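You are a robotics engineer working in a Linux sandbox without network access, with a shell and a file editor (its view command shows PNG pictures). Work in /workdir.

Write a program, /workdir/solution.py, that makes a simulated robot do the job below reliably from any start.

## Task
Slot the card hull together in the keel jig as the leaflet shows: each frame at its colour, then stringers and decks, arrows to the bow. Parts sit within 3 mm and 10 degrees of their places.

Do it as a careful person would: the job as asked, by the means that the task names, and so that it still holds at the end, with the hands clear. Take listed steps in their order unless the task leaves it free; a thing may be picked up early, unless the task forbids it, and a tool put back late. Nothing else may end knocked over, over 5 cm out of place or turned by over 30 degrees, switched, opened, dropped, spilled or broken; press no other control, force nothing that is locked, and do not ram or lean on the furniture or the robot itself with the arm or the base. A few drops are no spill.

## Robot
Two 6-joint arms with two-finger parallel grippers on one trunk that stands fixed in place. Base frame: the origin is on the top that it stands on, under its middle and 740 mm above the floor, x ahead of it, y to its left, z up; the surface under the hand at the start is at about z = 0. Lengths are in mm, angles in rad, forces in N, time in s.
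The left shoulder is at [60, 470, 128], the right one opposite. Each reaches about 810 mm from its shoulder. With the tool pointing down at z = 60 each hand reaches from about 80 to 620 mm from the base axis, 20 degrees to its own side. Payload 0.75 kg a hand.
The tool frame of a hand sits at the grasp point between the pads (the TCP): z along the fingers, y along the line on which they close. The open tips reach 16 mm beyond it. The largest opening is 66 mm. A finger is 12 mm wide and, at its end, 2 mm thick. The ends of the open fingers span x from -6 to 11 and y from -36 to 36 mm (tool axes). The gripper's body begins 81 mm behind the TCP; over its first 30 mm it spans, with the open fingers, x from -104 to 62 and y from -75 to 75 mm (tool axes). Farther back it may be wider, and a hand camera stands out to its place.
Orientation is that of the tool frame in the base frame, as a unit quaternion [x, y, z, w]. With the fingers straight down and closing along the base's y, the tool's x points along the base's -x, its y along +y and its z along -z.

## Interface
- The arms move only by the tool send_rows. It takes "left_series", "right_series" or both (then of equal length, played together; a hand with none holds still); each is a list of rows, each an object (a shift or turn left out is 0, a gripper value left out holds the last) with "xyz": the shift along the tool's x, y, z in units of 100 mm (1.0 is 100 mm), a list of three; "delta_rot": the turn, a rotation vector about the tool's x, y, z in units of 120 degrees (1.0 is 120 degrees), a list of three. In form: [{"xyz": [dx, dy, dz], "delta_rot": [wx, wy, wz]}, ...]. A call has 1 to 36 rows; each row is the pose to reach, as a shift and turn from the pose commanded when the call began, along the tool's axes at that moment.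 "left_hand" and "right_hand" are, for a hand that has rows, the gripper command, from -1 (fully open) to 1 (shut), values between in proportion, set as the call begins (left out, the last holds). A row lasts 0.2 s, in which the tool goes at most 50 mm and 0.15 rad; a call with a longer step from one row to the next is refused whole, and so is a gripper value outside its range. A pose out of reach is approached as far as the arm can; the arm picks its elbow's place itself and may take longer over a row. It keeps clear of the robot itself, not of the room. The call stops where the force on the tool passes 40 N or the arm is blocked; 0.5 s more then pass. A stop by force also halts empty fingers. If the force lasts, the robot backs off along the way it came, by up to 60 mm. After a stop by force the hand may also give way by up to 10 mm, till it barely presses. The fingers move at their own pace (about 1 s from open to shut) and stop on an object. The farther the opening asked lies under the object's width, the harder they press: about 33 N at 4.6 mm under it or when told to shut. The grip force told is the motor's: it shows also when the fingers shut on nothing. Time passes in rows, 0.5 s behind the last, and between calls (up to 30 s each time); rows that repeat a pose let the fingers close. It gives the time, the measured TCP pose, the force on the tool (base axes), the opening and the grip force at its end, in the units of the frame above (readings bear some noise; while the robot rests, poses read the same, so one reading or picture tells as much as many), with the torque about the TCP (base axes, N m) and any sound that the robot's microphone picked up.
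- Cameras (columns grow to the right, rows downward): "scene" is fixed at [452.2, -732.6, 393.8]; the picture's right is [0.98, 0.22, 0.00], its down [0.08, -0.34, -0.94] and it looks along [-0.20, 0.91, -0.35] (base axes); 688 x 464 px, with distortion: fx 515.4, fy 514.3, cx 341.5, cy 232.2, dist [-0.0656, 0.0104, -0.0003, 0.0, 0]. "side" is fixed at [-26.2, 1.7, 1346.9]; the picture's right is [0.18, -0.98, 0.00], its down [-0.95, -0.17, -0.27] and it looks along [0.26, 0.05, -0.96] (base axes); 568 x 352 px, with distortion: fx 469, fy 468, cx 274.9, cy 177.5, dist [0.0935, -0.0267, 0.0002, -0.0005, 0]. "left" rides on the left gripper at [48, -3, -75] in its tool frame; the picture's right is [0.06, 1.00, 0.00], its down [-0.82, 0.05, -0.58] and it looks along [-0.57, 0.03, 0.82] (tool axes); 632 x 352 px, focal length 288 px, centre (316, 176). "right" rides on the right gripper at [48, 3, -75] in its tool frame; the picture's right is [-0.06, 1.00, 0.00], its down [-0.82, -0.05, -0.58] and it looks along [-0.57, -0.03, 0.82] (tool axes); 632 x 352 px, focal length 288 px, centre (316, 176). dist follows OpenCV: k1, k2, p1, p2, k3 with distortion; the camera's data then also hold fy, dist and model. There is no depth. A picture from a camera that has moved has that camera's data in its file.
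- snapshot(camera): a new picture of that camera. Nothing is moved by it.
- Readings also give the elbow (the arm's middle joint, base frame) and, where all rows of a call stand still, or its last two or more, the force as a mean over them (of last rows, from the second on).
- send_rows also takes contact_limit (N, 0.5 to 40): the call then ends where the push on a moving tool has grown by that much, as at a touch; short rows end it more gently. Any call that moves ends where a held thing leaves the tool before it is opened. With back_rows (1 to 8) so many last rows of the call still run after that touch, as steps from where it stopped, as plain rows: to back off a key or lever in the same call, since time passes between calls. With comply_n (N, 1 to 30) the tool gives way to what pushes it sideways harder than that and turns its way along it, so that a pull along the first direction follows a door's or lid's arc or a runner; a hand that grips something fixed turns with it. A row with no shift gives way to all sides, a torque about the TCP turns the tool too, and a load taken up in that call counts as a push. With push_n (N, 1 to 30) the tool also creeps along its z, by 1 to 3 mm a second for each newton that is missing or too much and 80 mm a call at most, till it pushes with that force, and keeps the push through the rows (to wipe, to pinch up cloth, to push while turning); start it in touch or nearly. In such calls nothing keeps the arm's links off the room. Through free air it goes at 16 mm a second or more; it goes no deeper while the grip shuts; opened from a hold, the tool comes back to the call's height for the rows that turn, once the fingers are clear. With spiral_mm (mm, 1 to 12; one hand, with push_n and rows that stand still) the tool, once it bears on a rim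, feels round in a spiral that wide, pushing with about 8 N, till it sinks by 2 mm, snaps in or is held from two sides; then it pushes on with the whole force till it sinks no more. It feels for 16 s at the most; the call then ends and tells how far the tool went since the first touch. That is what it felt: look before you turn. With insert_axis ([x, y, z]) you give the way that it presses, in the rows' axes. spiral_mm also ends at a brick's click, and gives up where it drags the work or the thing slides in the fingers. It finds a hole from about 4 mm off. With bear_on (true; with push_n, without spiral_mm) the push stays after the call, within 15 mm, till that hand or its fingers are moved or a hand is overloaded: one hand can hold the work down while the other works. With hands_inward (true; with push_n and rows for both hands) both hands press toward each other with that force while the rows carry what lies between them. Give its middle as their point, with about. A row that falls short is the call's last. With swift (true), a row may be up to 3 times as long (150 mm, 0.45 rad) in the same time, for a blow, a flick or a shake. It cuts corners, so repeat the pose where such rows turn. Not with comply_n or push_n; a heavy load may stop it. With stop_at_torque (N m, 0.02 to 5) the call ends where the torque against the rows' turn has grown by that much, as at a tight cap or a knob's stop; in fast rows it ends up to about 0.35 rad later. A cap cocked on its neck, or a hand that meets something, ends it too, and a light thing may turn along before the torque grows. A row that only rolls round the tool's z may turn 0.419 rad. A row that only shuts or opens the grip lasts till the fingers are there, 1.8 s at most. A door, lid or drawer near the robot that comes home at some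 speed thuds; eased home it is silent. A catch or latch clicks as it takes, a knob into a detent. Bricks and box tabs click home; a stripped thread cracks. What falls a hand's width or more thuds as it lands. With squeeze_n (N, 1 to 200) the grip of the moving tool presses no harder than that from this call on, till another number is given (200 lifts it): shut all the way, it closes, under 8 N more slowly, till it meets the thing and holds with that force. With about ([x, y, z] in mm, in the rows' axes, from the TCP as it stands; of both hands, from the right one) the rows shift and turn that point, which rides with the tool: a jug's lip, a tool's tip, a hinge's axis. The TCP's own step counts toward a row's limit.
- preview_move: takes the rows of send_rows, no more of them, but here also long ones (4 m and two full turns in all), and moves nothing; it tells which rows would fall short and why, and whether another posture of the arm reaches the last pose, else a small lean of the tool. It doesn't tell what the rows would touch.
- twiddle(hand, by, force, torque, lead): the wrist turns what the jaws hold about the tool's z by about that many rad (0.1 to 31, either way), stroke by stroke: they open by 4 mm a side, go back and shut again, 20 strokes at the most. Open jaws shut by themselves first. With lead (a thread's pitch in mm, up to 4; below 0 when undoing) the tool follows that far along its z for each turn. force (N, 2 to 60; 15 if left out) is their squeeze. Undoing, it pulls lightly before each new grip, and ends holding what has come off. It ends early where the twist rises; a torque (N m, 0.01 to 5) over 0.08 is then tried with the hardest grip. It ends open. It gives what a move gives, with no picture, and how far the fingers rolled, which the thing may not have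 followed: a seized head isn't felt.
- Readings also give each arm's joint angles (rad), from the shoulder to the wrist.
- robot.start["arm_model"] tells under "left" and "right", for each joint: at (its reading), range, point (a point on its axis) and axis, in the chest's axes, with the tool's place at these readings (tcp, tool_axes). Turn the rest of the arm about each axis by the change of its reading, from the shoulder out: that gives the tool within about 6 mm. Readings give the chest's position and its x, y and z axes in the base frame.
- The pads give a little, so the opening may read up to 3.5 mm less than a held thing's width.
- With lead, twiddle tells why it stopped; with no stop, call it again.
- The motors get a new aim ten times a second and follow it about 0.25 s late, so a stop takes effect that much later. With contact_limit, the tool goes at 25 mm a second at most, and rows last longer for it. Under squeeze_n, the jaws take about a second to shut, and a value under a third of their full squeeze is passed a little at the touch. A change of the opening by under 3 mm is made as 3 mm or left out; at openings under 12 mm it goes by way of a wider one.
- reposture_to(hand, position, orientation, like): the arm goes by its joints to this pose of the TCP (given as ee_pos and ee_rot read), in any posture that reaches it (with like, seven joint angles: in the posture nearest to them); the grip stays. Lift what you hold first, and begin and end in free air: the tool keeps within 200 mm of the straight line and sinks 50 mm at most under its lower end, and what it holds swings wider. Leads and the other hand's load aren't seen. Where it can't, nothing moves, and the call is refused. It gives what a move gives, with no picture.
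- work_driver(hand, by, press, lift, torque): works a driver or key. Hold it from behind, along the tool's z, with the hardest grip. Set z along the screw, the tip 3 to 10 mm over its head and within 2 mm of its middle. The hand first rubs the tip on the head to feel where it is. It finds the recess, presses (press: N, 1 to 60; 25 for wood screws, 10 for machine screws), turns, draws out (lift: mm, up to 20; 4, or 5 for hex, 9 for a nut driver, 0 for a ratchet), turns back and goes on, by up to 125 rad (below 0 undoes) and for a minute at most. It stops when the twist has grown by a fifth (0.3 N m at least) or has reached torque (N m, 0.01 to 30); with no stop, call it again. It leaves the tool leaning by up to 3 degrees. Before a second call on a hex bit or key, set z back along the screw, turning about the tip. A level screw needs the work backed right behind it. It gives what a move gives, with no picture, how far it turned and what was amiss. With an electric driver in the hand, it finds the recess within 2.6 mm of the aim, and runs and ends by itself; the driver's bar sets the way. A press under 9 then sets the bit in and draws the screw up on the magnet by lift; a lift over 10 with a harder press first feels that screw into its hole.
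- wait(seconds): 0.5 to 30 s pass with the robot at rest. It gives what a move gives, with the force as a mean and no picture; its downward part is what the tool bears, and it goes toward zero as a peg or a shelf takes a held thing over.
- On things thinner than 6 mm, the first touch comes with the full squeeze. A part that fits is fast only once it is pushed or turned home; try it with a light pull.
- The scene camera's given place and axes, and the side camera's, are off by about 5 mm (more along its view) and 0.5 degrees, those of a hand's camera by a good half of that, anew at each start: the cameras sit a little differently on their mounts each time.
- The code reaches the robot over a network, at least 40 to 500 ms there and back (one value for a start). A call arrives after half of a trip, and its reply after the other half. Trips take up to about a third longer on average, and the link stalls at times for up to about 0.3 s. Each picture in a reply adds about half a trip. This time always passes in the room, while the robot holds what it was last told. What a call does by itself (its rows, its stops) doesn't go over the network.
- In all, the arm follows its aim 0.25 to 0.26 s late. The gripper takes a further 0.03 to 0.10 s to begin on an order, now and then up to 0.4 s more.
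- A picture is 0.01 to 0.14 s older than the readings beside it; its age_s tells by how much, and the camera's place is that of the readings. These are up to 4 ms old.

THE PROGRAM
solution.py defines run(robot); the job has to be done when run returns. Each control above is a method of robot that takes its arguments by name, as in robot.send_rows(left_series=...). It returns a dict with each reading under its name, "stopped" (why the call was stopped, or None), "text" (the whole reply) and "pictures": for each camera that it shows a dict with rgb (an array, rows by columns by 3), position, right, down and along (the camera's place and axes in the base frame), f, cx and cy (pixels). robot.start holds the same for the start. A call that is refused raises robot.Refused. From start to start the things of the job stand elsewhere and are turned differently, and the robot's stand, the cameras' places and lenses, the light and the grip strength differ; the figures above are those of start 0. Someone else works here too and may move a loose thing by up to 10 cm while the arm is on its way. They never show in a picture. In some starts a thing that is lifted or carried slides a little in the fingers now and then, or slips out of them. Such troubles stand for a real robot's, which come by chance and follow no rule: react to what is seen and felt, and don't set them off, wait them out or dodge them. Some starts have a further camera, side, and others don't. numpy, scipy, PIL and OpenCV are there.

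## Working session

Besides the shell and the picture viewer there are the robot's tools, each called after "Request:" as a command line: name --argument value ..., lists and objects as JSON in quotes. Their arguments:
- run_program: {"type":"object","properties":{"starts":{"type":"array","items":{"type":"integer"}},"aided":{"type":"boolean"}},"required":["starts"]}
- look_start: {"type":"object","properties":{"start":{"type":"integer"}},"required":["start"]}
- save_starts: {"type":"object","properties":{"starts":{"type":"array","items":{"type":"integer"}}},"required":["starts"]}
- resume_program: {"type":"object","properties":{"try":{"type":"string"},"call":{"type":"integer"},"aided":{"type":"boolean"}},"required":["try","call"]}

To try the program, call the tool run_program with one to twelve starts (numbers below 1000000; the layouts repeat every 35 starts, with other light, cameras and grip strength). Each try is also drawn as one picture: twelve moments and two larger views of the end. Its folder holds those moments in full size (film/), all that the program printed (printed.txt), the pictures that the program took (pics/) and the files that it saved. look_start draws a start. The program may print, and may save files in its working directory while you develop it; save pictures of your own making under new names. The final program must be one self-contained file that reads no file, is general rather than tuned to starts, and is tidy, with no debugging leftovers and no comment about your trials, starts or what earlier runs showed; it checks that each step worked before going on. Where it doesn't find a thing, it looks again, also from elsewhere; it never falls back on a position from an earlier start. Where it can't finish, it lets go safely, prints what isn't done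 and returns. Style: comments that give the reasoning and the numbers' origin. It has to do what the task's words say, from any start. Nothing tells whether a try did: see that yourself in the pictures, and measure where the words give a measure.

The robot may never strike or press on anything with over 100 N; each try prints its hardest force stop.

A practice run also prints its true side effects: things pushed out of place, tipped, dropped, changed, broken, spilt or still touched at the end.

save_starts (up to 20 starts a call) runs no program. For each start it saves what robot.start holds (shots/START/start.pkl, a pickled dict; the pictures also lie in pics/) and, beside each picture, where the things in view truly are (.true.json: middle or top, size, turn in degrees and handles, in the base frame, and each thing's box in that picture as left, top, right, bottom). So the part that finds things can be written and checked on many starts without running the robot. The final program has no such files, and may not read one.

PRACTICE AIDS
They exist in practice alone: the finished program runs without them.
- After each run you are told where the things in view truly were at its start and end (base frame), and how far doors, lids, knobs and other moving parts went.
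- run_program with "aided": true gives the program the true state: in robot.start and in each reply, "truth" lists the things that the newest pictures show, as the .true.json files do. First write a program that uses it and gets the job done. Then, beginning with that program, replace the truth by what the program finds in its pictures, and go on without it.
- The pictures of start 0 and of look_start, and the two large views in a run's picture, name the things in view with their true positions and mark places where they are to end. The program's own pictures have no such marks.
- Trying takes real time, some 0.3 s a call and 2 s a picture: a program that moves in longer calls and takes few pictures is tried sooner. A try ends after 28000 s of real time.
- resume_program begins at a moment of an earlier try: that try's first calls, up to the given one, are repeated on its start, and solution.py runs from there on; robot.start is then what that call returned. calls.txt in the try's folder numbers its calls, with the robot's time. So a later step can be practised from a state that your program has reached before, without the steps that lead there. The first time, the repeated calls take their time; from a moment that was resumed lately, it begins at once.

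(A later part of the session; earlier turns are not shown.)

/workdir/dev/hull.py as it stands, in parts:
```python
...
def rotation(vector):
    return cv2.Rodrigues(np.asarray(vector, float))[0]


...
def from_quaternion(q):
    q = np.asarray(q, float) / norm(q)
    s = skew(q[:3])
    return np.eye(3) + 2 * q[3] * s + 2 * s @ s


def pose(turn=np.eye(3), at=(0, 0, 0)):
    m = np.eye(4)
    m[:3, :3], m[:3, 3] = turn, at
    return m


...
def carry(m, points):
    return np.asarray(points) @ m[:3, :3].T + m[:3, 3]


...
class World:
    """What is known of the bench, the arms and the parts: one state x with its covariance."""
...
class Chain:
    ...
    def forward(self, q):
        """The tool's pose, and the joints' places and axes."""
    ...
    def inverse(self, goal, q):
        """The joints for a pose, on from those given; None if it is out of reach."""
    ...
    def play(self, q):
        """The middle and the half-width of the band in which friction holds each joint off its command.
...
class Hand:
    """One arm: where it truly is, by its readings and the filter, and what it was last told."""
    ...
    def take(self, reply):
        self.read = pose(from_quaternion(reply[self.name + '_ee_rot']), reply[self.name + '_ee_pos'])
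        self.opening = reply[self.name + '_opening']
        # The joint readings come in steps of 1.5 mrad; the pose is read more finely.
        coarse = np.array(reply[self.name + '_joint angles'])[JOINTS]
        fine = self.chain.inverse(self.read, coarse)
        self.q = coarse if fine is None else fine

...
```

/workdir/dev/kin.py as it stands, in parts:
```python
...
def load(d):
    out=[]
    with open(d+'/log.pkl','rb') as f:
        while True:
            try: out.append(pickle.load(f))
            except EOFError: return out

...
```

```bash
cd /workdir/dev; cat > jl.py <<'E'
# joint log: commanded and read joints for each call
from hull import *; from kin import load; import sys,pickle
np.set_printoptions(suppress=True,linewidth=220,precision=1)
def joint_log(d):
    L=load(d); st=L[0][2]; w=World(); H={n:Hand(w,n,st) for n in('left','right')}; sent={}; out=[]; c=0
    for n,k,r in L[1:]:
        if n=='note': continue
        c+=1
        if n=='snapshot' or 'refused' in r: continue
        for name,h in H.items():
            q0=h.q.copy(); h.take(r); rows=None
            if n=='reposture_to' and k['hand']==name: sent[name]=pose(from_quaternion(k['orientation']),k['position']); rows=[sent[name]]
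            elif name+'_series' in k and sent.get(name) is not None:
                rows=[sent[name]@pose(rotation(np.radians(120)*np.array(x['delta_rot'])),100*np.array(x['xyz'])) for x in k[name+'_series']]; sent[name]=rows[-1]
            if rows is not None:
                if r['stopped'] or 'out of reach' in r['text']: sent[name]=None; continue
                qs=[]; q=q0
                for m in rows:
                    q=h.chain.inverse(m,q); qs.append(q)
                    if q is None: break
                if q is None: continue
                out.append(dict(c=c,name=name,q0=q0,qc=np.array(qs),q=h.q.copy(),t=r['time'],F=np.array(r[name+'_force']),play=h.chain.play(h.q),chain=h.chain,k=k,read=h.read))
            elif norm(h.q-q0)>0: out.append(dict(c=c,name=name,idle=True,q0=q0,q=h.q.copy(),t=r['time']))
    return out
if __name__=='__main__':
    for o in joint_log(sys.argv[1])[int(sys.argv[2]):int(sys.argv[3])]:
        if o.get('idle'): print('    idle',o['c'],o['name'][0],1000*(o['q']-o['q0'])); continue
        m,h=o['play']; print(o['c'],o['name'][0],len(o['qc']),'moved',1000*(o['q']-o['q0']),'e-mid',1000*(o['q']-o['qc'][-1]-m),'half',(1000*h[1]).round(1),'F',o['F'].round())
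E
python3 jl.py ../runs/006_start0 0 70
```

```text
1 l 1 moved [ 0.1 -0.9 -0.7 -0.   1.6 -1.9] e-mid [ 0.1 -0.9 -0.7 -0.   1.6 -1.9] half 17.8 F [-7.  8. -7.]
    idle 1 r [-0.1 -0.3  0.8 -0.  -0.5 -0.1]
2 l 18 moved [ -283.3   635.8  -662.9   122.5   -65.6 -1884.6] e-mid [  0.5 -24.3   9.9  -0.1  -0.8   2.4] half 22.3 F [-24.  16.  -6.]
    idle 2 r [-0.7 -1.   1.5  1.2 -2.1  1.4]
4 l 7 moved [   4.9    9.   161.2   -9.7 -165.5  -15.9] e-mid [ -1.2 -21.9   1.9  -6.1  -0.8   8.2] half 22.3 F [ 4. -2.  6.]
6 l 2 moved [  0.5   7.7 -24.3   2.4  15.3  -5.1] e-mid [  4.3 -17.6   3.2  -7.1  -3.    5.3] half 22.3 F [-13.  10.  -0.]
    idle 6 r [-0.2  0.3 -0.7 -0.   0.5 -0.2]
7 l 5 moved [-0.6 -0.7  1.   2.4 -1.7 -1. ] e-mid [-0.5 -0.   1.8  2.1 -1.8  0.3] half 22.3 F [ 19. -13.   5.]
8 l 5 moved [  0.5  -8.7 -67.   -5.3  76.5   6.9] e-mid [ 0.5 21.9 11.5 -1.  -4.  -5.3] half 22.3 F [ 1. -0. -8.]
9 l 5 moved [  -0.7   47.4 -284.2   -4.4  230.1   30.4] e-mid [ -0.7 -30.2  23.6  -6.3 -14.7  -3.5] half 22.3 F [-21.  17.  -6.]
    idle 9 r [ 0.1  0.3 -0.5  0.   0.2  0.1]
10 l 13 moved [ 389.3 -782.1 1298.2  -35.2 -552.3  336.8] e-mid [-1.6 15.1 -7.  -1.2  3.8 -2.2] half 17.5 F [ 7. -9. -2.]
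    idle 11 l [ 0.1 -0.5  0.4 -0.   0.2  0.1]
11 r 1 moved [-0.1 -0.3  0.1  0.3  3.  -0.1] e-mid [-0.1 -0.2  0.1  0.3  3.  -0.1] half 18.4 F [ -9. -10.  -9.]
    idle 12 l [ 0.9 -1.7 -0.1 -0.2  1.8  1.1]
12 r 20 moved [ 621.2 -204.1  741.  -662.2 -936.8  137.4] e-mid [ -0.2 -19.4  -3.9   5.5   6.8  -0.9] half 18.5 F [1. 2. 6.]
15 l 7 moved [   1.5   61.7  110.2    4.  -173.2  -10.6] e-mid [  3.6 -18.2  -3.3 -10.3   3.4  10.4] half 17.5 F [ 1. -2.  6.]
    idle 15 r [ 1.8  0.6  5.7 -9.9 -5.5  6.7]
18 l 2 moved [ -4.9   0.1  -7.1  14.8   5.8 -17.4] e-mid [ 0.7  2.   8.8 -0.3 -2.5 -1.6] half 17.5 F [-2.  2. -4.]
    idle 18 r [-0.5  0.5  0.4  2.4 -0.9 -1.6]
19 l 2 moved [  0.7  -0.3  12.1  -1.8 -11.5   0.6] e-mid [-3.6  3.4  3.3  5.2 -4.5 -7.9] half 17.5 F [ 1. -0. -3.]
    idle 19 r [ 0.8  0.2  0.9 -1.3  1.4  1.4]
20 l 2 moved [  1.1   0.4 -15.1  -1.7  10.6   2.9] e-mid [-2.8 -0.5  7.1  4.2 -4.4 -6.3] half 17.6 F [-4.  8. -5.]
    idle 20 r [ 0.3  0.3  0.4 -0.6 -0.4  0.9]
21 l 2 moved [ 0.7 -0.1  6.8 -6.5 -2.1  9.2] e-mid [-0.2  6.4 -4.3 -1.9  2.8  2.3] half 17.5 F [ 6. -9.  2.]
    idle 21 r [ 0.3  0.3  0.4 -0.6 -0.4  0.9]
22 l 2 moved [ 1.2 -0.4 -1.8  4.1 -2.2 -6.5] e-mid [ 2.5  4.  11.2 -4.9 -1.6  2.5] half 17.5 F [-3.  2. -5.]
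    idle 22 r [-1.1 -0.3 -0.2  4.3 -0.6 -5.8]
23 l 5 moved [ -0.1  17.2  14.7   2.6 -27.8  -3.7] e-mid [ -0.4 -16.3  -6.7  -4.2   5.4   3.4] half 17.5 F [ 1. -1.  5.]
    idle 23 r [-0.3  1.2 -0.1 -0.7 -1.   0.7]
24 l 5 moved [ -0.   10.8  15.    3.  -32.   -3.8] e-mid [ -0.3 -29.8 -10.7  -5.   12.7   5.1] half 17.6 F [ 1.  0. 21.]
    idle 24 r [-0.   0.1  0.5  0.3 -0.9 -1.7]
25 l 3 moved [ 0. -0.  0. -0.  0.  0.] e-mid [ -0.4 -29.7 -15.   -6.3  23.1   6. ] half 17.6 F [-2.  5. 19.]
    idle 25 r [ 1.4  0.4  1.1 -5.1 -0.1  7.1]
28 l 4 moved [  0.1 -15.3 -25.7  -3.9  47.1   5.6] e-mid [-0.4 23.6  8.4  1.5 -3.9 -3.4] half 17.6 F [ -1.   0. -11.]
    idle 28 r [ 0.6  0.3 -0.4 -0.1  0.4  0.5]
29 l 2 moved [  5.5  -4.  -22.1 -17.7  31.8  16.2] e-mid [-2.6 18.6  7.7 -0.2 -8.  -5. ] half 17.6 F [ 0.  0. -9.]
    idle 29 r [ 0.   0.1  0.2 -0.2 -0.3  0.3]
32 l 2 moved [ -0.5  -7.7  15.6   4.  -12.5   1.2] e-mid [ 2.6 16.3 -1.7 -4.6 -3.6 -3.7] half 17.5 F [ 4. -8. -5.]
    idle 32 r [ 0.   1.2 -1.9  3.2  2.6 -3. ]
33 l 5 moved [  0.2  14.1  21.4   1.9 -35.5  -4.5] e-mid [ -0.  -19.    0.1  -5.   -3.7   1.5] half 17.5 F [1. 0. 6.]
    idle 33 r [-0.3  0.1  0.5  0.4 -1.  -2. ]
34 l 5 moved [  0.7   9.8  15.1  -0.5 -32.9   1.9] e-mid [  0.4 -28.1  -8.2  -8.1   5.7   8.9] half 17.5 F [ 1. -0. 18.]
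    idle 34 r [ 0.3 -0.   0.8 -0.6 -0.4  1. ]
35 l 3 moved [-0.8 -0.2  0.6  2.2 -2.6 -2.1] e-mid [ -1.1 -28.4 -13.4  -4.   17.    2.6] half 17.5 F [ 1.  1. 20.]
    idle 35 r [ 0.   0.1  0.2 -0.2 -0.3  0.3]
38 l 4 moved [  2.2 -17.1 -24.8  -4.4  44.    4.5] e-mid [ 1.9 21.8  8.8  0.3 -7.5 -4.2] half 17.6 F [ -2.  -1. -11.]
    idle 38 r [ 0.3  0.3  0.4 -0.6 -0.4  0.9]
39 l 2 moved [ -4.9   6.7 -37.5   6.   56.1   2.2] e-mid [  1.5 -15.7   8.7  -1.1 -10.1  -6.1] half 17.6 F [-7. 11. -2.]
    idle 39 r [ 0.   0.1  0.2 -0.2 -0.3  0.3]
42 l 2 moved [  1.1  -3.2  10.4  -2.9 -12.6  -3.8] e-mid [ 0.8 21.4 -7.7  1.2  0.7  0.2] half 17.6 F [  7. -13.  -2.]
    idle 42 r [ 0.   0.4 -0.2 -0.2 -0.2  0.2]
43 l 2 moved [-0.1 -0.9 -0.2 -0.1  1.   1.4] e-mid [ 3.  21.3 -8.2 -4.9 -2.1 -4.3] half 17.6 F [ 5. -9. -4.]
    idle 43 r [ 0.3  0.1 -0.6  0.2  0.5 -0.1]
44 l 5 moved [  0.2  13.2  18.    1.5 -31.1  -2.6] e-mid [  0.1 -17.8  -4.7  -4.8   0.    2.5] half 17.5 F [ 1. -0.  6.]
    idle 44 r [-0.   0.1  0.2 -0.2 -0.3  0.3]
45 l 5 moved [ -0.3  12.   17.6   2.9 -35.7  -4. ] e-mid [ -0.3 -25.7  -9.3  -4.4   6.3   2.6] half 17.6 F [ 3. -2. 17.]
    idle 45 r [ 0.3  0.1  0.2 -0.3 -0.1  0.6]
46 l 3 moved [-0.9 -0.8  1.5  2.2 -2.9 -2.2] e-mid [ -1.  -25.  -12.1  -3.2  12.4   1.2] half 17.6 F [-1.  1. 16.]
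    idle 46 r [-0.5  0.5 -1.6  3.7  1.7 -6.6]
49 l 5 moved [ 0.9  5.   4.  -1.3 -4.7  1.1] e-mid [ 0.7  6.2  5.9 -2.4 -8.6 -0.3] half 17.5 F [-1.  2. -5.]
    idle 49 r [ 0.   0.3  0.3 -0.5 -0.5  0.6]
50 l 7 moved [ -0.4 -75.7 -89.1 -10.7 160.7  17. ] e-mid [-0.9 14.9  9.2  1.4 -6.5 -5.9] half 17.5 F [ 0. -1. -8.]
    idle 50 r [ 0.   0.2  0.2 -0.2 -0.3  0.3]
53 l 27 moved [  65.6  409.5 -561.2 -419.7  134.  1775.7] e-mid [ -2.1 -20.2   9.6   3.5  -7.6   1.9] half 21.0 F [-7. 16. -2.]
    idle 53 r [ 0.3  0.3  1.1 -1.1 -0.9  1.6]
55 l 6 moved [   2.6   39.1   79.5  -20.8 -112.8   43. ] e-mid [ -0.4 -17.9  -8.8   2.6   2.6   3. ] half 21.0 F [ 2. -3.  5.]
    idle 55 r [-0.   0.1  0.2 -0.2 -0.3  0.3]
57 l 5 moved [-0.1  0.1 -1.2 -0.6  2.8 -0.5] e-mid [-0.2  1.1 -0.  -1.4 -0.3  0.3] half 21.0 F [ 2. -5.  0.]
58 l 5 moved [ -1.2 -26.  -46.3  12.9  68.7 -26. ] e-mid [-1.4 22.2  4.3 -1.6 -2.1  2.5] half 21.0 F [ 0. -1. -8.]
```

```bash
cd /workdir/dev; python3 - <<'E'
from kin import *
np.set_printoptions(suppress=True,linewidth=220,precision=4)
L=load('../runs/006_start0'); c=0
for n,k,r in L[1:]:
    c+=1
    if n=='snapshot':
        if 12<c<52: 
            p=list(r['pictures'].values())[0]; print(c,'snap',k,p['position'],p.get('age_s'),[x for x in r if x!='pictures'])
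        continue
    if 12<=c<52: print(c,r['time'],r['right_ee_pos'],r['right_ee_rot'],r['right_joint angles'],r['right_force'])
print(L[15][2]['text'])
E
```

```text
12 26.2 [160.6, -25.9, 129.2] [-0.412, 0.854, 0.102, 0.3] [1.529, 0.105, 0.0, 1.92, -0.665, 0.73, 1.049] [1.4, 2.4, 6.0]
13 snap {'camera': 'left'} [267.2 174.  203.9] 0.082 ['stopped', 'text', 'taken']
14 snap {'camera': 'right'} [103.2 -86.3 160.3] 0.062 ['stopped', 'text', 'taken']
15 29.1 [160.3, -26.1, 127.9] [-0.414, 0.853, 0.102, 0.302] [1.531, 0.105, 0.0, 1.925, -0.67, 0.726, 1.051] [0.8, -0.3, 5.1]
16 snap {'camera': 'left'} [266.7 174.3 149.3] 0.065 ['stopped', 'text', 'taken']
17 snap {'camera': 'right'} [103.  -86.4 159.6] 0.079 ['stopped', 'text', 'taken']
18 31.1 [160.2, -26.2, 127.4] [-0.414, 0.853, 0.102, 0.301] [1.531, 0.106, 0.0, 1.925, -0.67, 0.726, 1.051] [0.4, -0.5, 4.8]
19 32.2 [160.1, -26.6, 127.0] [-0.414, 0.853, 0.101, 0.301] [1.531, 0.106, 0.0, 1.925, -0.67, 0.724, 1.051] [0.7, -1.0, 4.5]
20 33.3 [160.0, -26.6, 126.8] [-0.414, 0.853, 0.101, 0.301] [1.531, 0.106, 0.0, 1.927, -0.67, 0.724, 1.051] [0.3, -2.2, 4.2]
21 34.4 [159.9, -26.6, 126.6] [-0.414, 0.853, 0.101, 0.301] [1.531, 0.106, 0.0, 1.927, -0.67, 0.724, 1.051] [0.1, -1.1, 3.8]
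22 35.5 [159.9, -26.7, 126.5] [-0.415, 0.853, 0.101, 0.3] [1.531, 0.106, 0.0, 1.927, -0.67, 0.724, 1.051] [0.7, -1.6, 3.0]
23 37.1 [160.0, -26.5, 126.1] [-0.415, 0.853, 0.101, 0.3] [1.531, 0.108, 0.0, 1.927, -0.67, 0.724, 1.051] [0.4, -2.1, 2.9]
24 38.8 [159.9, -26.5, 125.9] [-0.416, 0.853, 0.101, 0.3] [1.531, 0.108, 0.0, 1.927, -0.67, 0.724, 1.051] [0.1, -1.0, 3.1]
25 40.1 [159.8, -26.5, 125.7] [-0.415, 0.853, 0.101, 0.301] [1.532, 0.108, 0.0, 1.927, -0.67, 0.724, 1.051] [0.3, -2.1, 2.3]
26 snap {'camera': 'left'} [267.2 172.7 131.5] 0.07 ['stopped', 'text', 'taken']
27 snap {'camera': 'right'} [102.6 -86.8 157.9] 0.07 ['stopped', 'text', 'taken']
28 42.5 [159.6, -26.4, 125.7] [-0.415, 0.853, 0.101, 0.301] [1.532, 0.108, 0.0, 1.927, -0.67, 0.724, 1.051] [0.9, -3.8, 2.6]
29 43.6 [159.6, -26.4, 125.6] [-0.415, 0.853, 0.101, 0.301] [1.532, 0.108, 0.0, 1.927, -0.67, 0.724, 1.051] [-0.1, -2.3, 2.9]
30 snap {'camera': 'left'} [268.4 170.6 152.6] 0.092 ['stopped', 'text', 'taken']
31 snap {'camera': 'right'} [102.5 -86.8 157.6] 0.082 ['stopped', 'text', 'taken']
32 45.6 [159.5, -26.4, 125.4] [-0.415, 0.853, 0.1, 0.3] [1.532, 0.108, 0.0, 1.927, -0.67, 0.724, 1.051] [-0.2, -3.5, 2.4]
33 47.3 [159.5, -26.4, 125.2] [-0.416, 0.853, 0.1, 0.3] [1.532, 0.11, 0.0, 1.929, -0.67, 0.724, 1.051] [-0.4, -3.0, 2.3]
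34 49.0 [159.4, -26.5, 125.0] [-0.416, 0.853, 0.1, 0.3] [1.532, 0.11, 0.0, 1.929, -0.67, 0.723, 1.051] [0.5, -2.9, 2.6]
35 50.3 [159.4, -26.5, 124.9] [-0.416, 0.853, 0.1, 0.3] [1.532, 0.11, 0.0, 1.929, -0.67, 0.723, 1.051] [-0.2, -2.2, 1.5]
36 snap {'camera': 'left'} [266.2 172.9 131.8] 0.068 ['stopped', 'text', 'taken']
37 snap {'camera': 'right'} [102.3 -86.7 157.1] 0.069 ['stopped', 'text', 'taken']
38 52.8 [159.3, -26.5, 124.7] [-0.416, 0.853, 0.1, 0.3] [1.532, 0.11, 0.0, 1.929, -0.67, 0.723, 1.051] [0.0, -1.3, 1.2]
39 54.0 [159.3, -26.5, 124.6] [-0.416, 0.853, 0.1, 0.3] [1.532, 0.11, 0.0, 1.929, -0.67, 0.723, 1.051] [0.3, -1.9, 1.8]
40 snap {'camera': 'left'} [267.7 170.4 153.4] 0.07 ['stopped', 'text', 'taken']
41 snap {'camera': 'right'} [102.3 -86.7 156.9] 0.074 ['stopped', 'text', 'taken']
42 55.9 [159.3, -26.4, 124.5] [-0.416, 0.853, 0.1, 0.3] [1.532, 0.11, 0.0, 1.929, -0.67, 0.723, 1.051] [-0.3, -1.6, 1.2]
43 57.0 [159.2, -26.3, 124.6] [-0.416, 0.853, 0.1, 0.3] [1.532, 0.11, 0.0, 1.929, -0.67, 0.723, 1.051] [0.7, -2.1, 1.8]
44 58.7 [159.2, -26.3, 124.5] [-0.416, 0.853, 0.1, 0.3] [1.532, 0.112, 0.0, 1.929, -0.67, 0.723, 1.051] [0.2, -2.2, 1.6]
45 60.4 [159.1, -26.3, 124.4] [-0.416, 0.853, 0.1, 0.3] [1.532, 0.112, 0.0, 1.929, -0.67, 0.723, 1.051] [-0.4, -2.1, 1.4]
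46 61.6 [159.1, -26.3, 124.4] [-0.417, 0.852, 0.099, 0.299] [1.532, 0.112, 0.0, 1.929, -0.672, 0.723, 1.051] [-0.3, -3.2, 1.9]
47 snap {'camera': 'left'} [267.3 171.5 132.4] 0.087 ['stopped', 'text', 'taken']
48 snap {'camera': 'right'} [102.2 -86.6 156.5] 0.09 ['stopped', 'text', 'taken']
49 64.3 [159.1, -26.3, 124.2] [-0.417, 0.852, 0.099, 0.299] [1.532, 0.112, 0.0, 1.929, -0.672, 0.723, 1.051] [-0.4, -1.2, 1.2]
50 66.4 [159.1, -26.3, 124.1] [-0.417, 0.852, 0.099, 0.299] [1.532, 0.112, 0.0, 1.929, -0.672, 0.723, 1.051] [-0.3, -3.1, 1.3]
51 snap {'camera': 'left'} [267.2 172.4 182.8] 0.066 ['stopped', 'text', 'taken']
time: 29.1
left_ee_pos: [268.8, 116.2, 82.2]
left_ee_rot: [0.722, 0.688, -0.044, 0.054]
left_force: [1.4, -1.5, 5.5]
left_wrist_torque: [0.46, 0.18, -0.06]
left_opening: 2.7
left_grip_force: 33.2
left_joint angles: [1.005, 0.194, 0.0, 1.829, 0.079, 0.998, -0.651]
left_elbow: [122.1, 372.0, 411.0]
right_ee_pos: [160.3, -26.1, 127.9]
right_ee_rot: [-0.414, 0.853, 0.102, 0.302]
right_force: [0.8, -0.3, 5.1]
right_wrist_torque: [-0.22, 0.02, -0.21]
right_opening: 65.9
right_grip_force: 0.0
right_joint angles: [1.531, 0.105, 0.0, 1.925, -0.67, 0.726, 1.051]
right_elbow: [64.0, -379.1, 419.9]
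left joints allow a turn about the tool's z of: [2.269, -3.665]
chest position: [-0.2, -0.2, 128.0]
chest axes: [[1.0, 0.0, 0.0], [0.0, 1.0, 0.0], [0.0, 0.0, 1.0]]
```

```bash
cd /workdir/dev; python3 jl.py ../runs/006_start13 0 20 | grep -v idle; cat > fitplay.py <<'E'
from jl import *
import glob
np.set_printoptions(suppress=True,linewidth=220,precision=2)
def levers(ch,q):
    tool,P,A=ch.forward(q); com=carry(tool,(-5,0,-120)); wr=carry(tool,(0,0,-200))
    g=lambda p: np.cross(A,p-P)[:,2]*-1   # drop per rad
    return g(com), g(P[2])*np.array([0,1,0,0,0,0]), g(wr), np.vstack([np.cross(A,tool[:3,3]-P).T,A.T])
D=[]
for d in sys.argv[1:]:
    for o in joint_log(d):
        if o.get('idle') or len(o['qc'])<2 and '006' in d: continue
        qc=o['qc']; mv=o['q']-o['q0']
        if len(qc)>3:
            # direction at the end
            k=len(qc)-1
            while k>0 and norm(qc[k]-qc[k-1])<1e-4: k-=1
            last=qc[k]-qc[k-1] if k>1 else mv
        else: last=mv
        way=np.where((np.abs(mv)>0.004)&(np.sign(mv)==np.sign(last))&(np.abs(last)>0.0015),np.sign(last),0)
        if o['read'][2,3]<100 and '005' not in d and o['F'][2]>8: continue
        D.append((o,way,d))
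print(len(D))
S=np.diag([1/.45]*3+[1/.002]*3)
def design(o,way):
    gh,ge,gw,J=levers(o['chain'],o['q']); X=[]; names=[]
    E=np.eye(6)
    for i in range(6):
        X.append(E[i]*way[i]); names.append(f'half{i}')
    for i in (1,2,3,4):
        X.append(E[i]*gh[i]/100); names.append(f'mid{i}*g')
        X.append(E[i]*way[i]*abs(gh[i])/100); names.append(f'half{i}*g')
    X.append(E[1]*ge[1]/100); names.append('mid1*elbow'); X.append(E[1]*way[1]*ge[1]/100); names.append('half1*elbow')
    for i in (1,2,4): X.append(E[i]); names.append(f'mid{i}')
    X=np.array(X).T/1000; y=o['q']-o['qc'][-1]
    W=S@J; free=W[:,way==0]
    Pm=np.eye(6)-free@np.linalg.pinv(free) if free.size else np.eye(6)
    m,h=o['play']
    return Pm@W@X,Pm@W@y,names,(way!=0).sum(),Pm@W@(y-m+way*h)
for tag in sorted({d.split('/')[-1][:3] for _,_,d in D})+['0']:
    R=[design(o,w) for o,w,d in D if w.any() and d.split('/')[-1].startswith(tag)]
    X=np.vstack([r[0] for r in R]); y=np.concatenate([r[1] for r in R]); n=sum(r[3] for r in R); w=np.ones(len(y))
    for _ in range(8):
        b=np.linalg.lstsq(X*w[:,None],y*w,rcond=None)[0]; res=y-X@b; w=1/np.sqrt(1+(res/2)**2)
    old=np.concatenate([r[4] for r in R])
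    print(tag,len(R),'old',np.sqrt((old**2).sum()/n).round(2),'new',np.sqrt((res**2).sum()/n).round(2),{k:round(float(v),2) for k,v in zip(R[0][2],b)})
    print('  per axis',np.sqrt((res.reshape(-1,6)**2).mean(0)),np.sqrt((old.reshape(-1,6)**2).mean(0)))
E
python3 fitplay.py ../runs/005_start* ../runs/006_start*
```

```text
1 l 1 moved [-0.5  0.3 -0.7  0.   0.4  1.5] e-mid [-0.5  0.3 -0.7  0.   0.4  1.5] half 17.8 F [ 1. -2.  0.]
2 l 18 moved [-111.   639.1 -548.7  -33.3 -122.2 1427.6] e-mid [  0.4 -22.6  11.9   3.9  -6.8  -7.4] half 22.0 F [-22.  21.  -6.]
4 l 6 moved [  -0.9    5.8  158.7   -6.1 -160.6   -0.6] e-mid [  2.5 -23.3   6.5  -1.2  -6.    0. ] half 22.0 F [ 6. -7.  5.]
6 l 2 moved [ -1.2   3.5 -22.9   6.1  21.5  -1. ] e-mid [  2.9 -21.1   4.8  -4.1   1.   -7. ] half 22.0 F [-21.  22.  -4.]
7 l 5 moved [  0.7   0.8 -12.2  -2.    9.4   4.7] e-mid [  0.6   0.7 -10.8  -2.8   8.5   3.1] half 22.0 F [-16.  15.   1.]
8 l 5 moved [  0.2  -0.7 -78.7  -1.9  79.4   1.6] e-mid [-0.1 -8.5 13.2 -2.7 -8.6  2.7] half 22.0 F [-16.  16.  -6.]
841
005 555 old 1.53 new 1.36 {'half0': -2.41, 'half1': -10.0, 'half2': -10.39, 'half3': -2.72, 'half4': -4.3, 'half5': -2.8, 'mid1*g': 2.94, 'half1*g': -1.73, 'mid2*g': 0.24, 'half2*g': 0.72, 'mid3*g': 9.23, 'half3*g': -1.79, 'mid4*g': 8.94, 'half4*g': 2.84, 'mid1*elbow': 3.05, 'half1*elbow': -1.19, 'mid1': 4.05, 'mid2': 6.18, 'mid4': -0.77}
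  per axis [1.3  1.31 1.29 1.09 1.09 1.02] [1.43 1.41 1.5  1.28 1.23 1.1 ]
006 150 old 2.43 new 2.13 {'half0': -2.2, 'half1': -11.52, 'half2': -5.4, 'half3': -1.87, 'half4': -2.79, 'half5': -1.41, 'mid1*g': 2.02, 'half1*g': -0.65, 'mid2*g': 1.31, 'half2*g': -0.43, 'mid3*g': 7.77, 'half3*g': 1.34, 'mid4*g': 3.92, 'half4*g': -4.09, 'mid1*elbow': 4.29, 'half1*elbow': -2.53, 'mid1': 6.7, 'mid2': 1.43, 'mid4': 0.17}
  per axis [1.31 1.71 3.08 1.48 1.34 0.95] [1.39 1.85 3.51 1.7  1.68 1.15]
0 705 old 1.74 new 1.58 {'half0': -2.48, 'half1': -6.91, 'half2': -10.81, 'half3': -2.79, 'half4': -3.92, 'half5': -2.86, 'mid1*g': 3.28, 'half1*g': -2.61, 'mid2*g': 0.61, 'half2*g': 1.08, 'mid3*g': 8.82, 'half3*g': -0.57, 'mid4*g': 7.11, 'half4*g': 2.01, 'mid1*elbow': 2.6, 'half1*elbow': -0.12, 'mid1': 3.18, 'mid2': 4.87, 'mid4': -0.6}
  per axis [1.32 1.46 1.87 1.2  1.19 1.01] [1.43 1.52 2.09 1.38 1.34 1.11]
```

```bash
cd /workdir/dev; cat > res.py <<'E'
from jl import *
np.set_printoptions(suppress=True,linewidth=220,precision=1)
out=[]
for d in sys.argv[1:]:
    prev={}
    for o in joint_log(d):
        if o.get('idle'): continue
        m,h=o['play']; ch=o['chain']; tool,P,A=ch.forward(o['q']); J=np.vstack([np.cross(A,tool[:3,3]-P).T,A.T])
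        mv=o['q']-o['q0']; e=o['q']-o['qc'][-1]-m
        print(o['c'],o['name'][0],len(o['qc']),f"z {o['read'][2,3]:.0f} elb {o['q'][2]:.2f} pit {o['q'][4]:.2f}",'dp',(J@mv)[:3],'mv',1000*mv,'e/half',e/h,'F',o['F'].round(), 'jaws' if any('hand' in k for k in o['k']) else '')
E
python3 res.py ../runs/006_start0 | sed -n 36,120p
```

```text
55 l 6 z 62 elb 1.28 pit 1.13 dp [ -2.2   1.1 -42.4] mv [   2.6   39.1   79.5  -20.8 -112.8   43. ] e/half [-0.2 -0.9 -1.   0.8  0.6  1.1] F [ 2. -3.  5.] 
57 l 5 z 62 elb 1.27 pit 1.13 dp [0.1 0.3 0.3] mv [-0.1  0.1 -1.2 -0.6  2.8 -0.5] e/half [-0.1  0.1 -0.  -0.5 -0.1  0.1] F [ 2. -5.  0.] jaws
58 l 5 z 89 elb 1.23 pit 1.20 dp [-0.3  0.8 26.5] mv [ -1.2 -26.  -46.3  12.9  68.7 -26. ] e/half [-0.6  1.1  0.5 -0.5 -0.5  0.9] F [ 0. -1. -8.] 
59 l 5 z 146 elb 1.09 pit 1.36 dp [-3.6  2.9 57.5] mv [  -0.7  -32.8 -139.2   23.7  163.8  -55. ] e/half [-0.4  1.2 -0.4  0.8  0.7  1.2] F [ 1. -0. -9.] 
60 l 12 z 146 elb 2.11 pit 1.11 dp [-124.6  220.   -78.5] mv [  39.4 -741.7 1018.9  -38.2 -258.8  125.3] e/half [-0.9  1.1 -1.3  1.6  0.4  0.7] F [  6. -11.   2.] 
61 r 9 z 130 elb 1.61 pit 0.67 dp [171.9  63.5  73.6] mv [ -453.4   202.6  -316.6  1112.2   -49.5 -1933.5] e/half [ 1.  -1.   0.4 -2.   0.4  1.2] F [-10. -15.  -1.] jaws
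64 l 6 z 101 elb 2.19 pit 0.97 dp [ -0.9   3.9 -44. ] mv [ -28.2   71.1   79.4   15.5 -135.6    7.1] e/half [ 1.8 -0.7 -1.  -0.8  1.  -0.5] F [-1. -2.  6.] 
67 l 2 z 102 elb 2.19 pit 0.97 dp [ 0.9 -0.5  1.2] mv [-4.9 -1.9 -3.1  6.  -1.2 -4.6] e/half [0.1 1.3 0.4 0.7 0.7 1.2] F [ 0.  0. -9.] 
68 l 5 z 92 elb 2.20 pit 0.94 dp [  0.1   0.1 -10.1] mv [ -0.5  20.3  15.9  -8.  -30.1  11.8] e/half [-0.3 -0.7 -1.5  1.9  1.8 -1.7] F [-1. -1.  6.] 
69 l 7 z 72 elb 2.24 pit 0.86 dp [ -0.2   0.7 -20.2] mv [ -0.8  37.1  39.1 -25.3 -75.9  39.2] e/half [-0.4 -1.5 -1.2  1.5  2.2 -0.5] F [-1. -2. 16.] 
70 l 2 z 72 elb 2.24 pit 0.86 dp [-0.  -0.2  0. ] mv [ 0.8 -0.8  1.4 -2.1 -2.7  2.6] e/half [ 0.3 -1.4 -1.6  2.2  2.9 -1.8] F [-1. -0. 16.] 
73 l 5 z 71 elb 2.25 pit 0.86 dp [-0.8  0.4 -0.9] mv [ 2.4  0.6  3.  -2.  -1.   2.3] e/half [ 1.   0.2  0.2 -0.1 -0.5  1.3] F [ 2. -0. -5.] jaws
74 l 6 z 118 elb 2.16 pit 1.02 dp [-2.9  1.9 47.3] mv [ -0.2 -82.  -89.4  45.6 158.6 -74. ] e/half [-0.3  1.1 -0.1  0.3 -0.  -0.1] F [ 1. -0. -9.] 
77 l 7 z 105 elb 1.86 pit 0.94 dp [125.7  -7.8 -24.6] mv [-223.2  288.1 -292.6   -0.8  -80.3 -229.2] e/half [ 1.9 -0.5 -0.7  0.2  2.8  1.6] F [-10.   8.   0.] jaws
79 l 6 z 63 elb 1.93 pit 0.82 dp [ -3.6   2.5 -41.6] mv [   0.2   63.7   68.2  -36.8 -118.2   69. ] e/half [-0.7 -0.9 -1.6  3.5  2.3 -1.7] F [ 2. -1.  6.] 
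81 l 5 z 63 elb 1.93 pit 0.82 dp [-0.3  0.4 -0.1] mv [ 0.6 -0.4  1.  -1.6  1.4  1.5] e/half [ 0.4  0.2 -0.4  0.6  0.9  0.6] F [-2.  2. -0.] jaws
82 l 5 z 89 elb 1.90 pit 0.89 dp [-0.2  0.2 26.5] mv [ -0.6 -45.3 -35.3  22.2  67.6 -32. ] e/half [-0.1  1.   0.6 -0.6 -1.9  2.6] F [ 1.  0. -9.] 
83 l 5 z 146 elb 1.80 pit 1.05 dp [-5.3  3.9 57.4] mv [  1.7 -80.  -97.4  36.  162.  -61. ] e/half [ 0.8  0.7  1.5 -1.3 -2.1  3.7] F [  2.   0. -10.] 
84 l 7 z 146 elb 1.98 pit 1.14 dp [-106.8    8.5   -1.4] mv [ 305.7 -150.   177.7  -46.    89.   305.5] e/half [-1.3  0.9 -1.   0.9 -1.6 -0.6] F [  6. -12.  -0.] 
85 r 2 z 130 elb 1.77 pit 0.64 dp [ -1.7 -43.1  -0.4] mv [ -47.5 -115.9  167.6   52.1  -32.2  -87.9] e/half [ 0.4  1.1 -1.4  2.   0.8 -3.5] F [ 9. 16. -1.] jaws
88 l 5 z 105 elb 2.05 pit 1.03 dp [  0.6   2.5 -41.3] mv [ -18.2   67.    66.     3.5 -112.7   23.2] e/half [ 0.6 -0.9 -0.6 -1.7 -0.3  1.8] F [-1. -3.  8.] 
91 l 2 z 108 elb 2.04 pit 1.03 dp [ 0.1 -0.6  3. ] mv [ -5.5  -5.   -7.3  14.1   5.9 -17.2] e/half [-0.6  0.9  1.   0.2 -1.7  0.2] F [  1.  -1. -10.] 
92 l 5 z 98 elb 2.06 pit 1.00 dp [ 0.1  0.4 -9.9] mv [ -0.1  14.1  20.4  -9.6 -33.5  11.3] e/half [-0.4 -1.  -0.9  0.9  0.4 -1.1] F [ 0. -0.  7.] 
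93 l 8 z 74 elb 2.10 pit 0.92 dp [ -0.8   0.1 -23.7] mv [  1.   42.6  38.5 -20.6 -75.5  34.8] e/half [ 0.1 -1.  -1.4  2.   1.7 -0.9] F [-0. -1. 11.] 
94 l 2 z 74 elb 2.10 pit 0.92 dp [-0.  -0.1 -0.1] mv [ 0.1  0.5 -0.2 -0.1 -0.2  0.2] e/half [-0.3 -1.  -1.3  1.9  1.5 -0.9] F [-4.  4.  9.] 
97 l 5 z 73 elb 2.10 pit 0.93 dp [-0.3  0.6 -1.1] mv [ 2.2  4.3 -1.  -3.3  5.3  3.8] e/half [ 0.6  0.3 -0.2 -0.5  0.9  2. ] F [-0.  4. -5.] jaws
98 l 6 z 117 elb 2.02 pit 1.07 dp [-3.4  2.5 44.2] mv [  4.1 -70.5 -78.8  33.1 145.1 -55.8] e/half [ 1.3  1.1  0.4 -0.8  0.5  3.1] F [ 0. -0. -9.] 
101 r 9 z 137 elb 2.32 pit 0.81 dp [ -51.1 -140.6   -3.4] mv [-431.9 -425.2  533.3  383.2  170.5 -665.6] e/half [ 3.1  1.2 -0.5  1.  -2.4 -2.2] F [11.  8. -1.] jaws
102 l 13 z 104 elb 0.80 pit 1.35 dp [  64.  -141.5  -87.2] mv [   45.2   846.8 -1219.7  -167.9   280.1   -38.8] e/half [-1.4 -0.8  0.4  1.5 -1.4 -0.1] F [-8. 22. -2.] jaws
104 l 6 z 62 elb 0.87 pit 1.27 dp [ -0.6   1.1 -42.2] mv [ -0.6  37.   70.1 -12.5 -83.3  56.4] e/half [-0.2 -0.8 -1.3  2.   1.2 -1.8] F [ 1. -4.  5.] 
106 l 2 z 63 elb 0.87 pit 1.27 dp [-0.6  0.8  1.3] mv [ 0.3 -6.9  8.6 -0.  -2.1  5.5] e/half [-0.4  1.  -0.7  1.   1.3 -0.2] F [ 10. -28.  -1.] 
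107 l 2 z 63 elb 0.88 pit 1.26 dp [ 0.4 -1.5  0.2] mv [  0.5  -1.2   3.1  -2.5 -10.4   2.3] e/half [ 0.2 -1.1  1.8  0.2 -1.   2.8] F [-6. 14.  1.] 
108 l 5 z 63 elb 0.87 pit 1.26 dp [ 0.3 -0.1  0.1] mv [-0.4  1.  -2.2  0.2  0.8 -1. ] e/half [-0.6  0.1 -0.2  0.7 -0.2  0.3] F [  7. -17.   3.] jaws
109 l 5 z 90 elb 0.83 pit 1.31 dp [-1.   0.7 26.2] mv [  0.3 -21.8 -47.3  11.2  56.6 -33.3] e/half [-0.3  0.8  1.6 -0.3 -2.2  2.3] F [ 0. -0. -7.] 
110 l 5 z 144 elb 0.65 pit 1.48 dp [-4.2  5.2 54. ] mv [  -0.3   -1.5 -182.5   20.8  165.8  -87.6] e/half [-0.6 -1.   1.1  0.5 -0.6  2.1] F [-10.  27.  -7.] 
111 l 11 z 148 elb 1.91 pit 1.14 dp [-118.3  264.7  -78.5] mv [ 110.3 -799.1 1262.2  -83.  -343.   333.4] e/half [-2.5  0.8 -0.9  1.6  0.8 -2.2] F [  4. -14.   0.] 
112 r 9 z 124 elb 1.70 pit 0.71 dp [-63.  218.  -25.3] mv [ 457.9  480.  -620.4 -515.8  -96.9  795. ] e/half [-1.6 -1.   0.5  0.2 -0.  -1. ] F [ -9. -14.  -2.] jaws
115 l 6 z 105 elb 1.99 pit 1.03 dp [ -3.3   0.6 -42.7] mv [  22.8   69.4   83.5  -89.  -102.5  119.6] e/half [-1.9 -0.8 -0.7  2.6 -0.3 -1.1] F [-0.  3.  4.] 
118 l 5 z 95 elb 2.01 pit 1.01 dp [ -0.3   0.  -10.3] mv [  1.7  17.6  17.1 -16.2 -26.4  26.7] e/half [ 0.1 -0.9 -0.7  0.9  0.5  0.2] F [-1. -2.  7.] 
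119 l 7 z 75 elb 2.03 pit 0.96 dp [ -0.7  -1.2 -19.8] mv [  2.7  40.6  22.8 -29.5 -47.9  55.3] e/half [ 0.6 -1.  -1.7  2.8  2.3 -0.8] F [-3.  0.  9.] 
120 l 2 z 74 elb 2.03 pit 0.96 dp [ 0.1  0.3 -1.1] mv [-1.2  2.   0.8  1.1 -1.7 -2.6] e/half [-1.1 -1.1 -1.1  3.3  1.5 -3.7] F [-1.  5.  7.] 
123 l 5 z 73 elb 2.03 pit 0.96 dp [-0.2 -0.3 -0.6] mv [ 0.8  1.9 -0.2 -0.6 -0.8  1.9] e/half [-0.3  0.1  0.1  0.7 -0.6  0.9] F [-2.  4. -4.] jaws
124 l 6 z 117 elb 1.96 pit 1.07 dp [-2.5  1.3 43.3] mv [   0.6  -75.2  -67.7   59.7  107.6 -103.2] e/half [-0.6  1.1  0.6  0.5 -2.   1.6] F [ 1. -0. -9.] 
127 r 5 z 130 elb 2.04 pit 0.66 dp [-11.2 -89.4  -1.9] mv [-158.2 -251.2  347.1  237.3  -50.6 -338.7] e/half [ 2.7  1.  -1.2 -2.8 -1.7  3.3] F [ 8. 13. -3.] jaws
128 l 7 z 105 elb 1.57 pit 1.07 dp [138.   -0.9 -13.6] mv [-347.1  253.8 -390.5  304.7    8.7 -509.4] e/half [ 1.6 -0.8  0.3 -0.5 -0.6  0.7] F [-8. 13. -3.] jaws
130 l 6 z 62 elb 1.65 pit 0.95 dp [ -1.6   3.5 -42.5] mv [  -4.1   49.5   76.9  -26.  -122.6   51.1] e/half [ 0.4 -1.  -0.6  1.7 -0.4 -1.1] F [ 1. -2.  6.] 
132 l 5 z 62 elb 1.65 pit 0.95 dp [-0.3 -0.1 -0.2] mv [-0.1  0.5 -0.7  2.7  1.1 -1.7] e/half [-0.5  0.1 -0.1  1.7 -0.3 -0.5] F [-4.  5. -0.] jaws
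133 l 5 z 89 elb 1.60 pit 1.03 dp [ 0.  -0.2 26.6] mv [  0.1 -31.6 -46.4  17.4  74.9 -31.3] e/half [-0.3  1.2 -0.2 -0.   0.2  0.5] F [ 0.  1. -8.] 
134 l 5 z 147 elb 1.49 pit 1.19 dp [-3.1  2.7 58.2] mv [  -0.3  -55.5 -116.8   29.1  162.4  -63.5] e/half [-0.5  1.1 -0.1  0.1 -0.3 -0.2] F [ 1. -0. -8.] 
135 l 7 z 147 elb 1.67 pit 1.23 dp [-113.3    4.4   -0.5] mv [ 277.7 -127.4  183.7  -47.8   39.9  294.9] e/half [ 1.2  1.  -1.6 -0.1  0.3  0.8] F [  6. -14.  -1.] 
136 r 1 z 130 elb 2.04 pit 0.67 dp [ 0.7  0.5 -0.6] mv [ -4.3   5.7  -4.4   9.5   6.5 -18.1] e/half [ 0.5 -1.1  0.9 -0.9  0.1 -0.7] F [ -8. -11.  -1.] jaws
139 l 6 z 104 elb 1.75 pit 1.10 dp [  0.3   1.7 -43. ] mv [  -5.9   49.3   82.3  -16.4 -125.6   45. ] e/half [ 1.2 -1.  -0.6  0.4 -0.2  0.5] F [ 0. -2.  6.] 
142 l 5 z 93 elb 1.77 pit 1.08 dp [ -0.2   0.5 -10.8] mv [  0.3  14.4  18.4  -7.1 -27.8  16.5] e/half [ 0.3 -0.9 -1.   1.   0.9  0.8] F [-0. -2.  6.] 
143 l 7 z 73 elb 1.81 pit 1.02 dp [ -0.3   0.7 -20.2] mv [  0.1  28.1  34.3 -16.4 -59.4  30.3] e/half [ 0.2 -1.2 -1.1  1.   1.3 -0.2] F [-2. -4. 10.] 
144 l 2 z 73 elb 1.81 pit 1.02 dp [-0.  -0.2 -0.1] mv [ 1.   0.6  0.1 -2.5 -0.4  2.5] e/half [ 0.6 -1.1 -1.5  1.   1.9 -0.5] F [-1. -2. 11.] 
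147 l 5 z 72 elb 1.81 pit 1.02 dp [ 0.1  0.4 -1.1] mv [ 0.   2.7  0.2 -1.3  0.9 -1. ] e/half [ 0.2  0.2 -0.1 -0.1 -0.   0.1] F [-0.  4. -4.] jaws
148 l 6 z 116 elb 1.73 pit 1.14 dp [-2.3  1.7 45. ] mv [ -1.3 -60.6 -76.8  36.1 124.8 -65.6] e/half [-0.5  1.1  0.3  1.6 -1.1 -1.2] F [ -0.  -0. -10.] 
151 l 10 z 105 elb 1.98 pit 0.90 dp [ 78.3 156.8 -11.3] mv [-473.1 -155.4  247.6   55.6 -241.4 -447.2] e/half [ 1.   0.9 -1.  -0.3  0.4  1.6] F [ 7. -7. -1.] jaws
153 l 6 z 62 elb 2.04 pit 0.78 dp [ -2.9   1.  -43.1] mv [   2.2   77.8   63.4  -45.8 -123.7   63.6] e/half [-2.3 -0.9 -1.2  3.4  1.1 -3.3] F [ 2. -1.  7.] 
155 l 2 z 62 elb 2.04 pit 0.77 dp [-0.5 -0.4  0.6] mv [ 2.9 -3.9  4.6 -6.1 -5.2  3.8] e/half [-1.2  1.  -0.9  1.7  0.7 -2. ] F [ 10. -10.  -3.] 
156 l 5 z 63 elb 2.04 pit 0.77 dp [0.4 0.2 0.4] mv [-0.4 -0.7 -0.1 -2.2 -0.1  3.1] e/half [-0.3 -0.  -0.1  0.3 -0.3  0.6] F [2. 0. 0.] jaws
157 l 5 z 90 elb 2.00 pit 0.86 dp [ 0.2 -0.2 27.7] mv [  1.3 -44.4 -46.5  24.1  85.  -35.9] e/half [ 0.4  1.1 -0.2 -1.4  0.4  2. ] F [  1.  -0. -10.] 
158 l 5 z 146 elb 1.89 pit 1.02 dp [-4.2  3.  56. ] mv [  -0.2  -76.5 -104.9   40.3  169.   -70.8] e/half [-0.2  0.9  0.9 -0.9 -1.5  0.4] F [ 1. -1. -9.] 
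159 l 11 z 146 elb 1.49 pit 1.29 dp [-180.3 -147.2   -9.7] mv [ 503.8  299.4 -405.5  -53.5  262.6  470.9] e/half [ 0.3 -0.9  0.6 -0.2 -0.6  1.5] F [-5. 15. -4.] 
160 r 2 z 129 elb 2.16 pit 0.71 dp [ -6.8 -42.7  -2.6] mv [ -86.8 -101.8  121.6   43.    40.6 -105.2] e/half [ 2.   0.8 -0.9 -1.  -0.2  1. ] F [ 9. 12. -2.] jaws
163 l 5 z 104 elb 1.56 pit 1.19 dp [  1.1   2.7 -41.1] mv [ -1.4  47.3  72.4 -23.2 -96.3  37.7] e/half [ 2.2 -0.8 -1.   0.   0.8  2.2] F [-1. -3.  6.] 
166 l 5 z 94 elb 1.57 pit 1.17 dp [  0.3  -0.2 -10.3] mv [  0.1  16.4  10.9  -5.4 -19.7   8.9] e/half [ 0.4 -0.7 -1.9  1.3  2.5 -1.3] F [ 0. -3.  7.] 
167 l 7 z 74 elb 1.59 pit 1.13 dp [ -0.3  -0.9 -20.2] mv [ -0.   32.1  20.5  -5.7 -43.9  20.4] e/half [ 0.4 -0.7 -2.7  3.3  3.8 -2.2] F [-1. -5. 12.] 
168 l 2 z 74 elb 1.59 pit 1.13 dp [-0.1 -0.2  0. ] mv [ 1.2  0.6 -0.4 -2.2  0.4  4.1] e/half [ 0.8 -1.  -1.4  0.7  1.7  0.6] F [-1. -2. 12.] 
171 l 5 z 74 elb 1.58 pit 1.13 dp [ 0.3 -0.4  0.5] mv [-1.9  2.  -6.1  5.2  5.2 -7.8] e/half [-0.5  0.2 -0.9  2.1  1.  -2.1] F [-2.  8. -4.] jaws
172 l 6 z 118 elb 1.50 pit 1.25 dp [-1.5  0.7 43.6] mv [  0.1 -47.6 -79.1  22.3 114.2 -48.8] e/half [ 0.3  1.1 -0.2  0.5 -0.4  1.2] F [ 1. -0. -8.] 
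175 l 18 z 134 elb 2.29 pit 0.85 dp [ 42.7 133.2  37.6] mv [ -693.1  -575.2   781.2  1146.6  -397.1 -2856.6] e/half [ 3.1 -1.1  0.9 -1.9 -2.9  3.7] F [-9.  5. -2.] jaws
176 r 19 z 104 elb 1.49 pit 1.09 dp [131.7  86.8  29.9] mv [  239.4   505.   -671.2 -1068.4   376.2  2420.9] e/half [ 1.9 -1.   1.1 -0.3 -0.9  0. ] F [-10. -15.  -1.] jaws
178 r 6 z 65 elb 1.56 pit 0.97 dp [ -3.1   0.1 -39.1] mv [   2.4   43.8   69.8  -26.3 -113.8   41.9] e/half [ 0.2 -1.1 -1.   1.7  0.8 -1.1] F [1. 3. 6.] 
180 r 2 z 64 elb 1.56 pit 0.97 dp [ 1.  -1.2 -0.6] mv [-3.4  0.6  0.6  1.5  0.1 -4. ] e/half [ 0.7 -0.5 -0.6  2.   0.1 -1. ] F [-0.  1.  1.] 
181 r 5 z 64 elb 1.56 pit 0.97 dp [-0.2  0.2 -0.2] mv [-0.7 -0.1  0.1  3.6 -1.3 -2.1] e/half [ 0.1 -0.  -0.   1.4 -0.1 -0.9] F [0. 3. 0.] jaws
182 r 5 z 89 elb 1.53 pit 1.04 dp [-0.6 -0.7 24.8] mv [  1.  -32.2 -36.3  14.7  64.2 -29.3] e/half [ 0.7  1.   1.1 -0.8 -1.2  0.4] F [ 2.  2. -8.] 
183 r 5 z 149 elb 1.41 pit 1.20 dp [-3.8 -4.  60.4] mv [   0.4  -57.  -118.8   31.8  165.3  -68.1] e/half [ 0.2  0.8  0.6  1.1  0.2 -2. ] F [-0. -1. -7.] 
184 r 8 z 145 elb 1.15 pit 1.39 dp [-139.4   78.5   -6.3] mv [ 312.8  169.8 -257.3  -32.3  185.8  285.2] e/half [ 0.4 -1.1  1.9  0.6 -2.   0.9] F [ -4. -22.  -5.] 
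185 l 1 z 134 elb 2.28 pit 0.86 dp [-1.1  0.5 -1.6] mv [ 0.2  1.   4.3  1.3 -0.2 -0.7] e/half [-0.7 -1.  -1.2 -1.   1.1  2.3] F [2. 1. 7.] jaws
188 r 5 z 104 elb 1.25 pit 1.26 dp [  2.   -1.1 -40.9] mv [  -6.5   22.3  101.4  -12.  -128.8   41.2] e/half [ 1.2 -0.8 -1.5  0.3  1.5  0.1] F [1. 3. 6.] 
191 r 2 z 106 elb 1.26 pit 1.26 dp [-1.1 -0.4  1.2] mv [ 0.2 -5.2  3.6  4.8 -1.  -7.3] e/half [-1.   1.   0.4 -0.5 -1.9  0.7] F [ 4. 15. -4.] 
192 r 5 z 95 elb 1.28 pit 1.23 dp [  0.4   0.2 -10.5] mv [ -0.6   7.8  23.2  -5.8 -32.6  14.4] e/half [ 0.2 -1.1 -0.6  0.4 -0.4  0.5] F [-0.  2.  7.] 
193 r 7 z 74 elb 1.32 pit 1.17 dp [ -1.3  -0.  -21.4] mv [  2.5  20.2  40.  -11.7 -57.6  31.1] e/half [ 1.6 -1.2 -0.9  0.2  1.2  1.8] F [-0.  8. 11.] 
194 r 2 z 74 elb 1.32 pit 1.17 dp [-0.1  0.2  0.1] mv [ 1.1  0.3 -0.2 -2.6  0.1  2. ] e/half [ 0.9 -1.1 -1.3  0.2  1.9 -0.8] F [-1.  1.  9.] 
```

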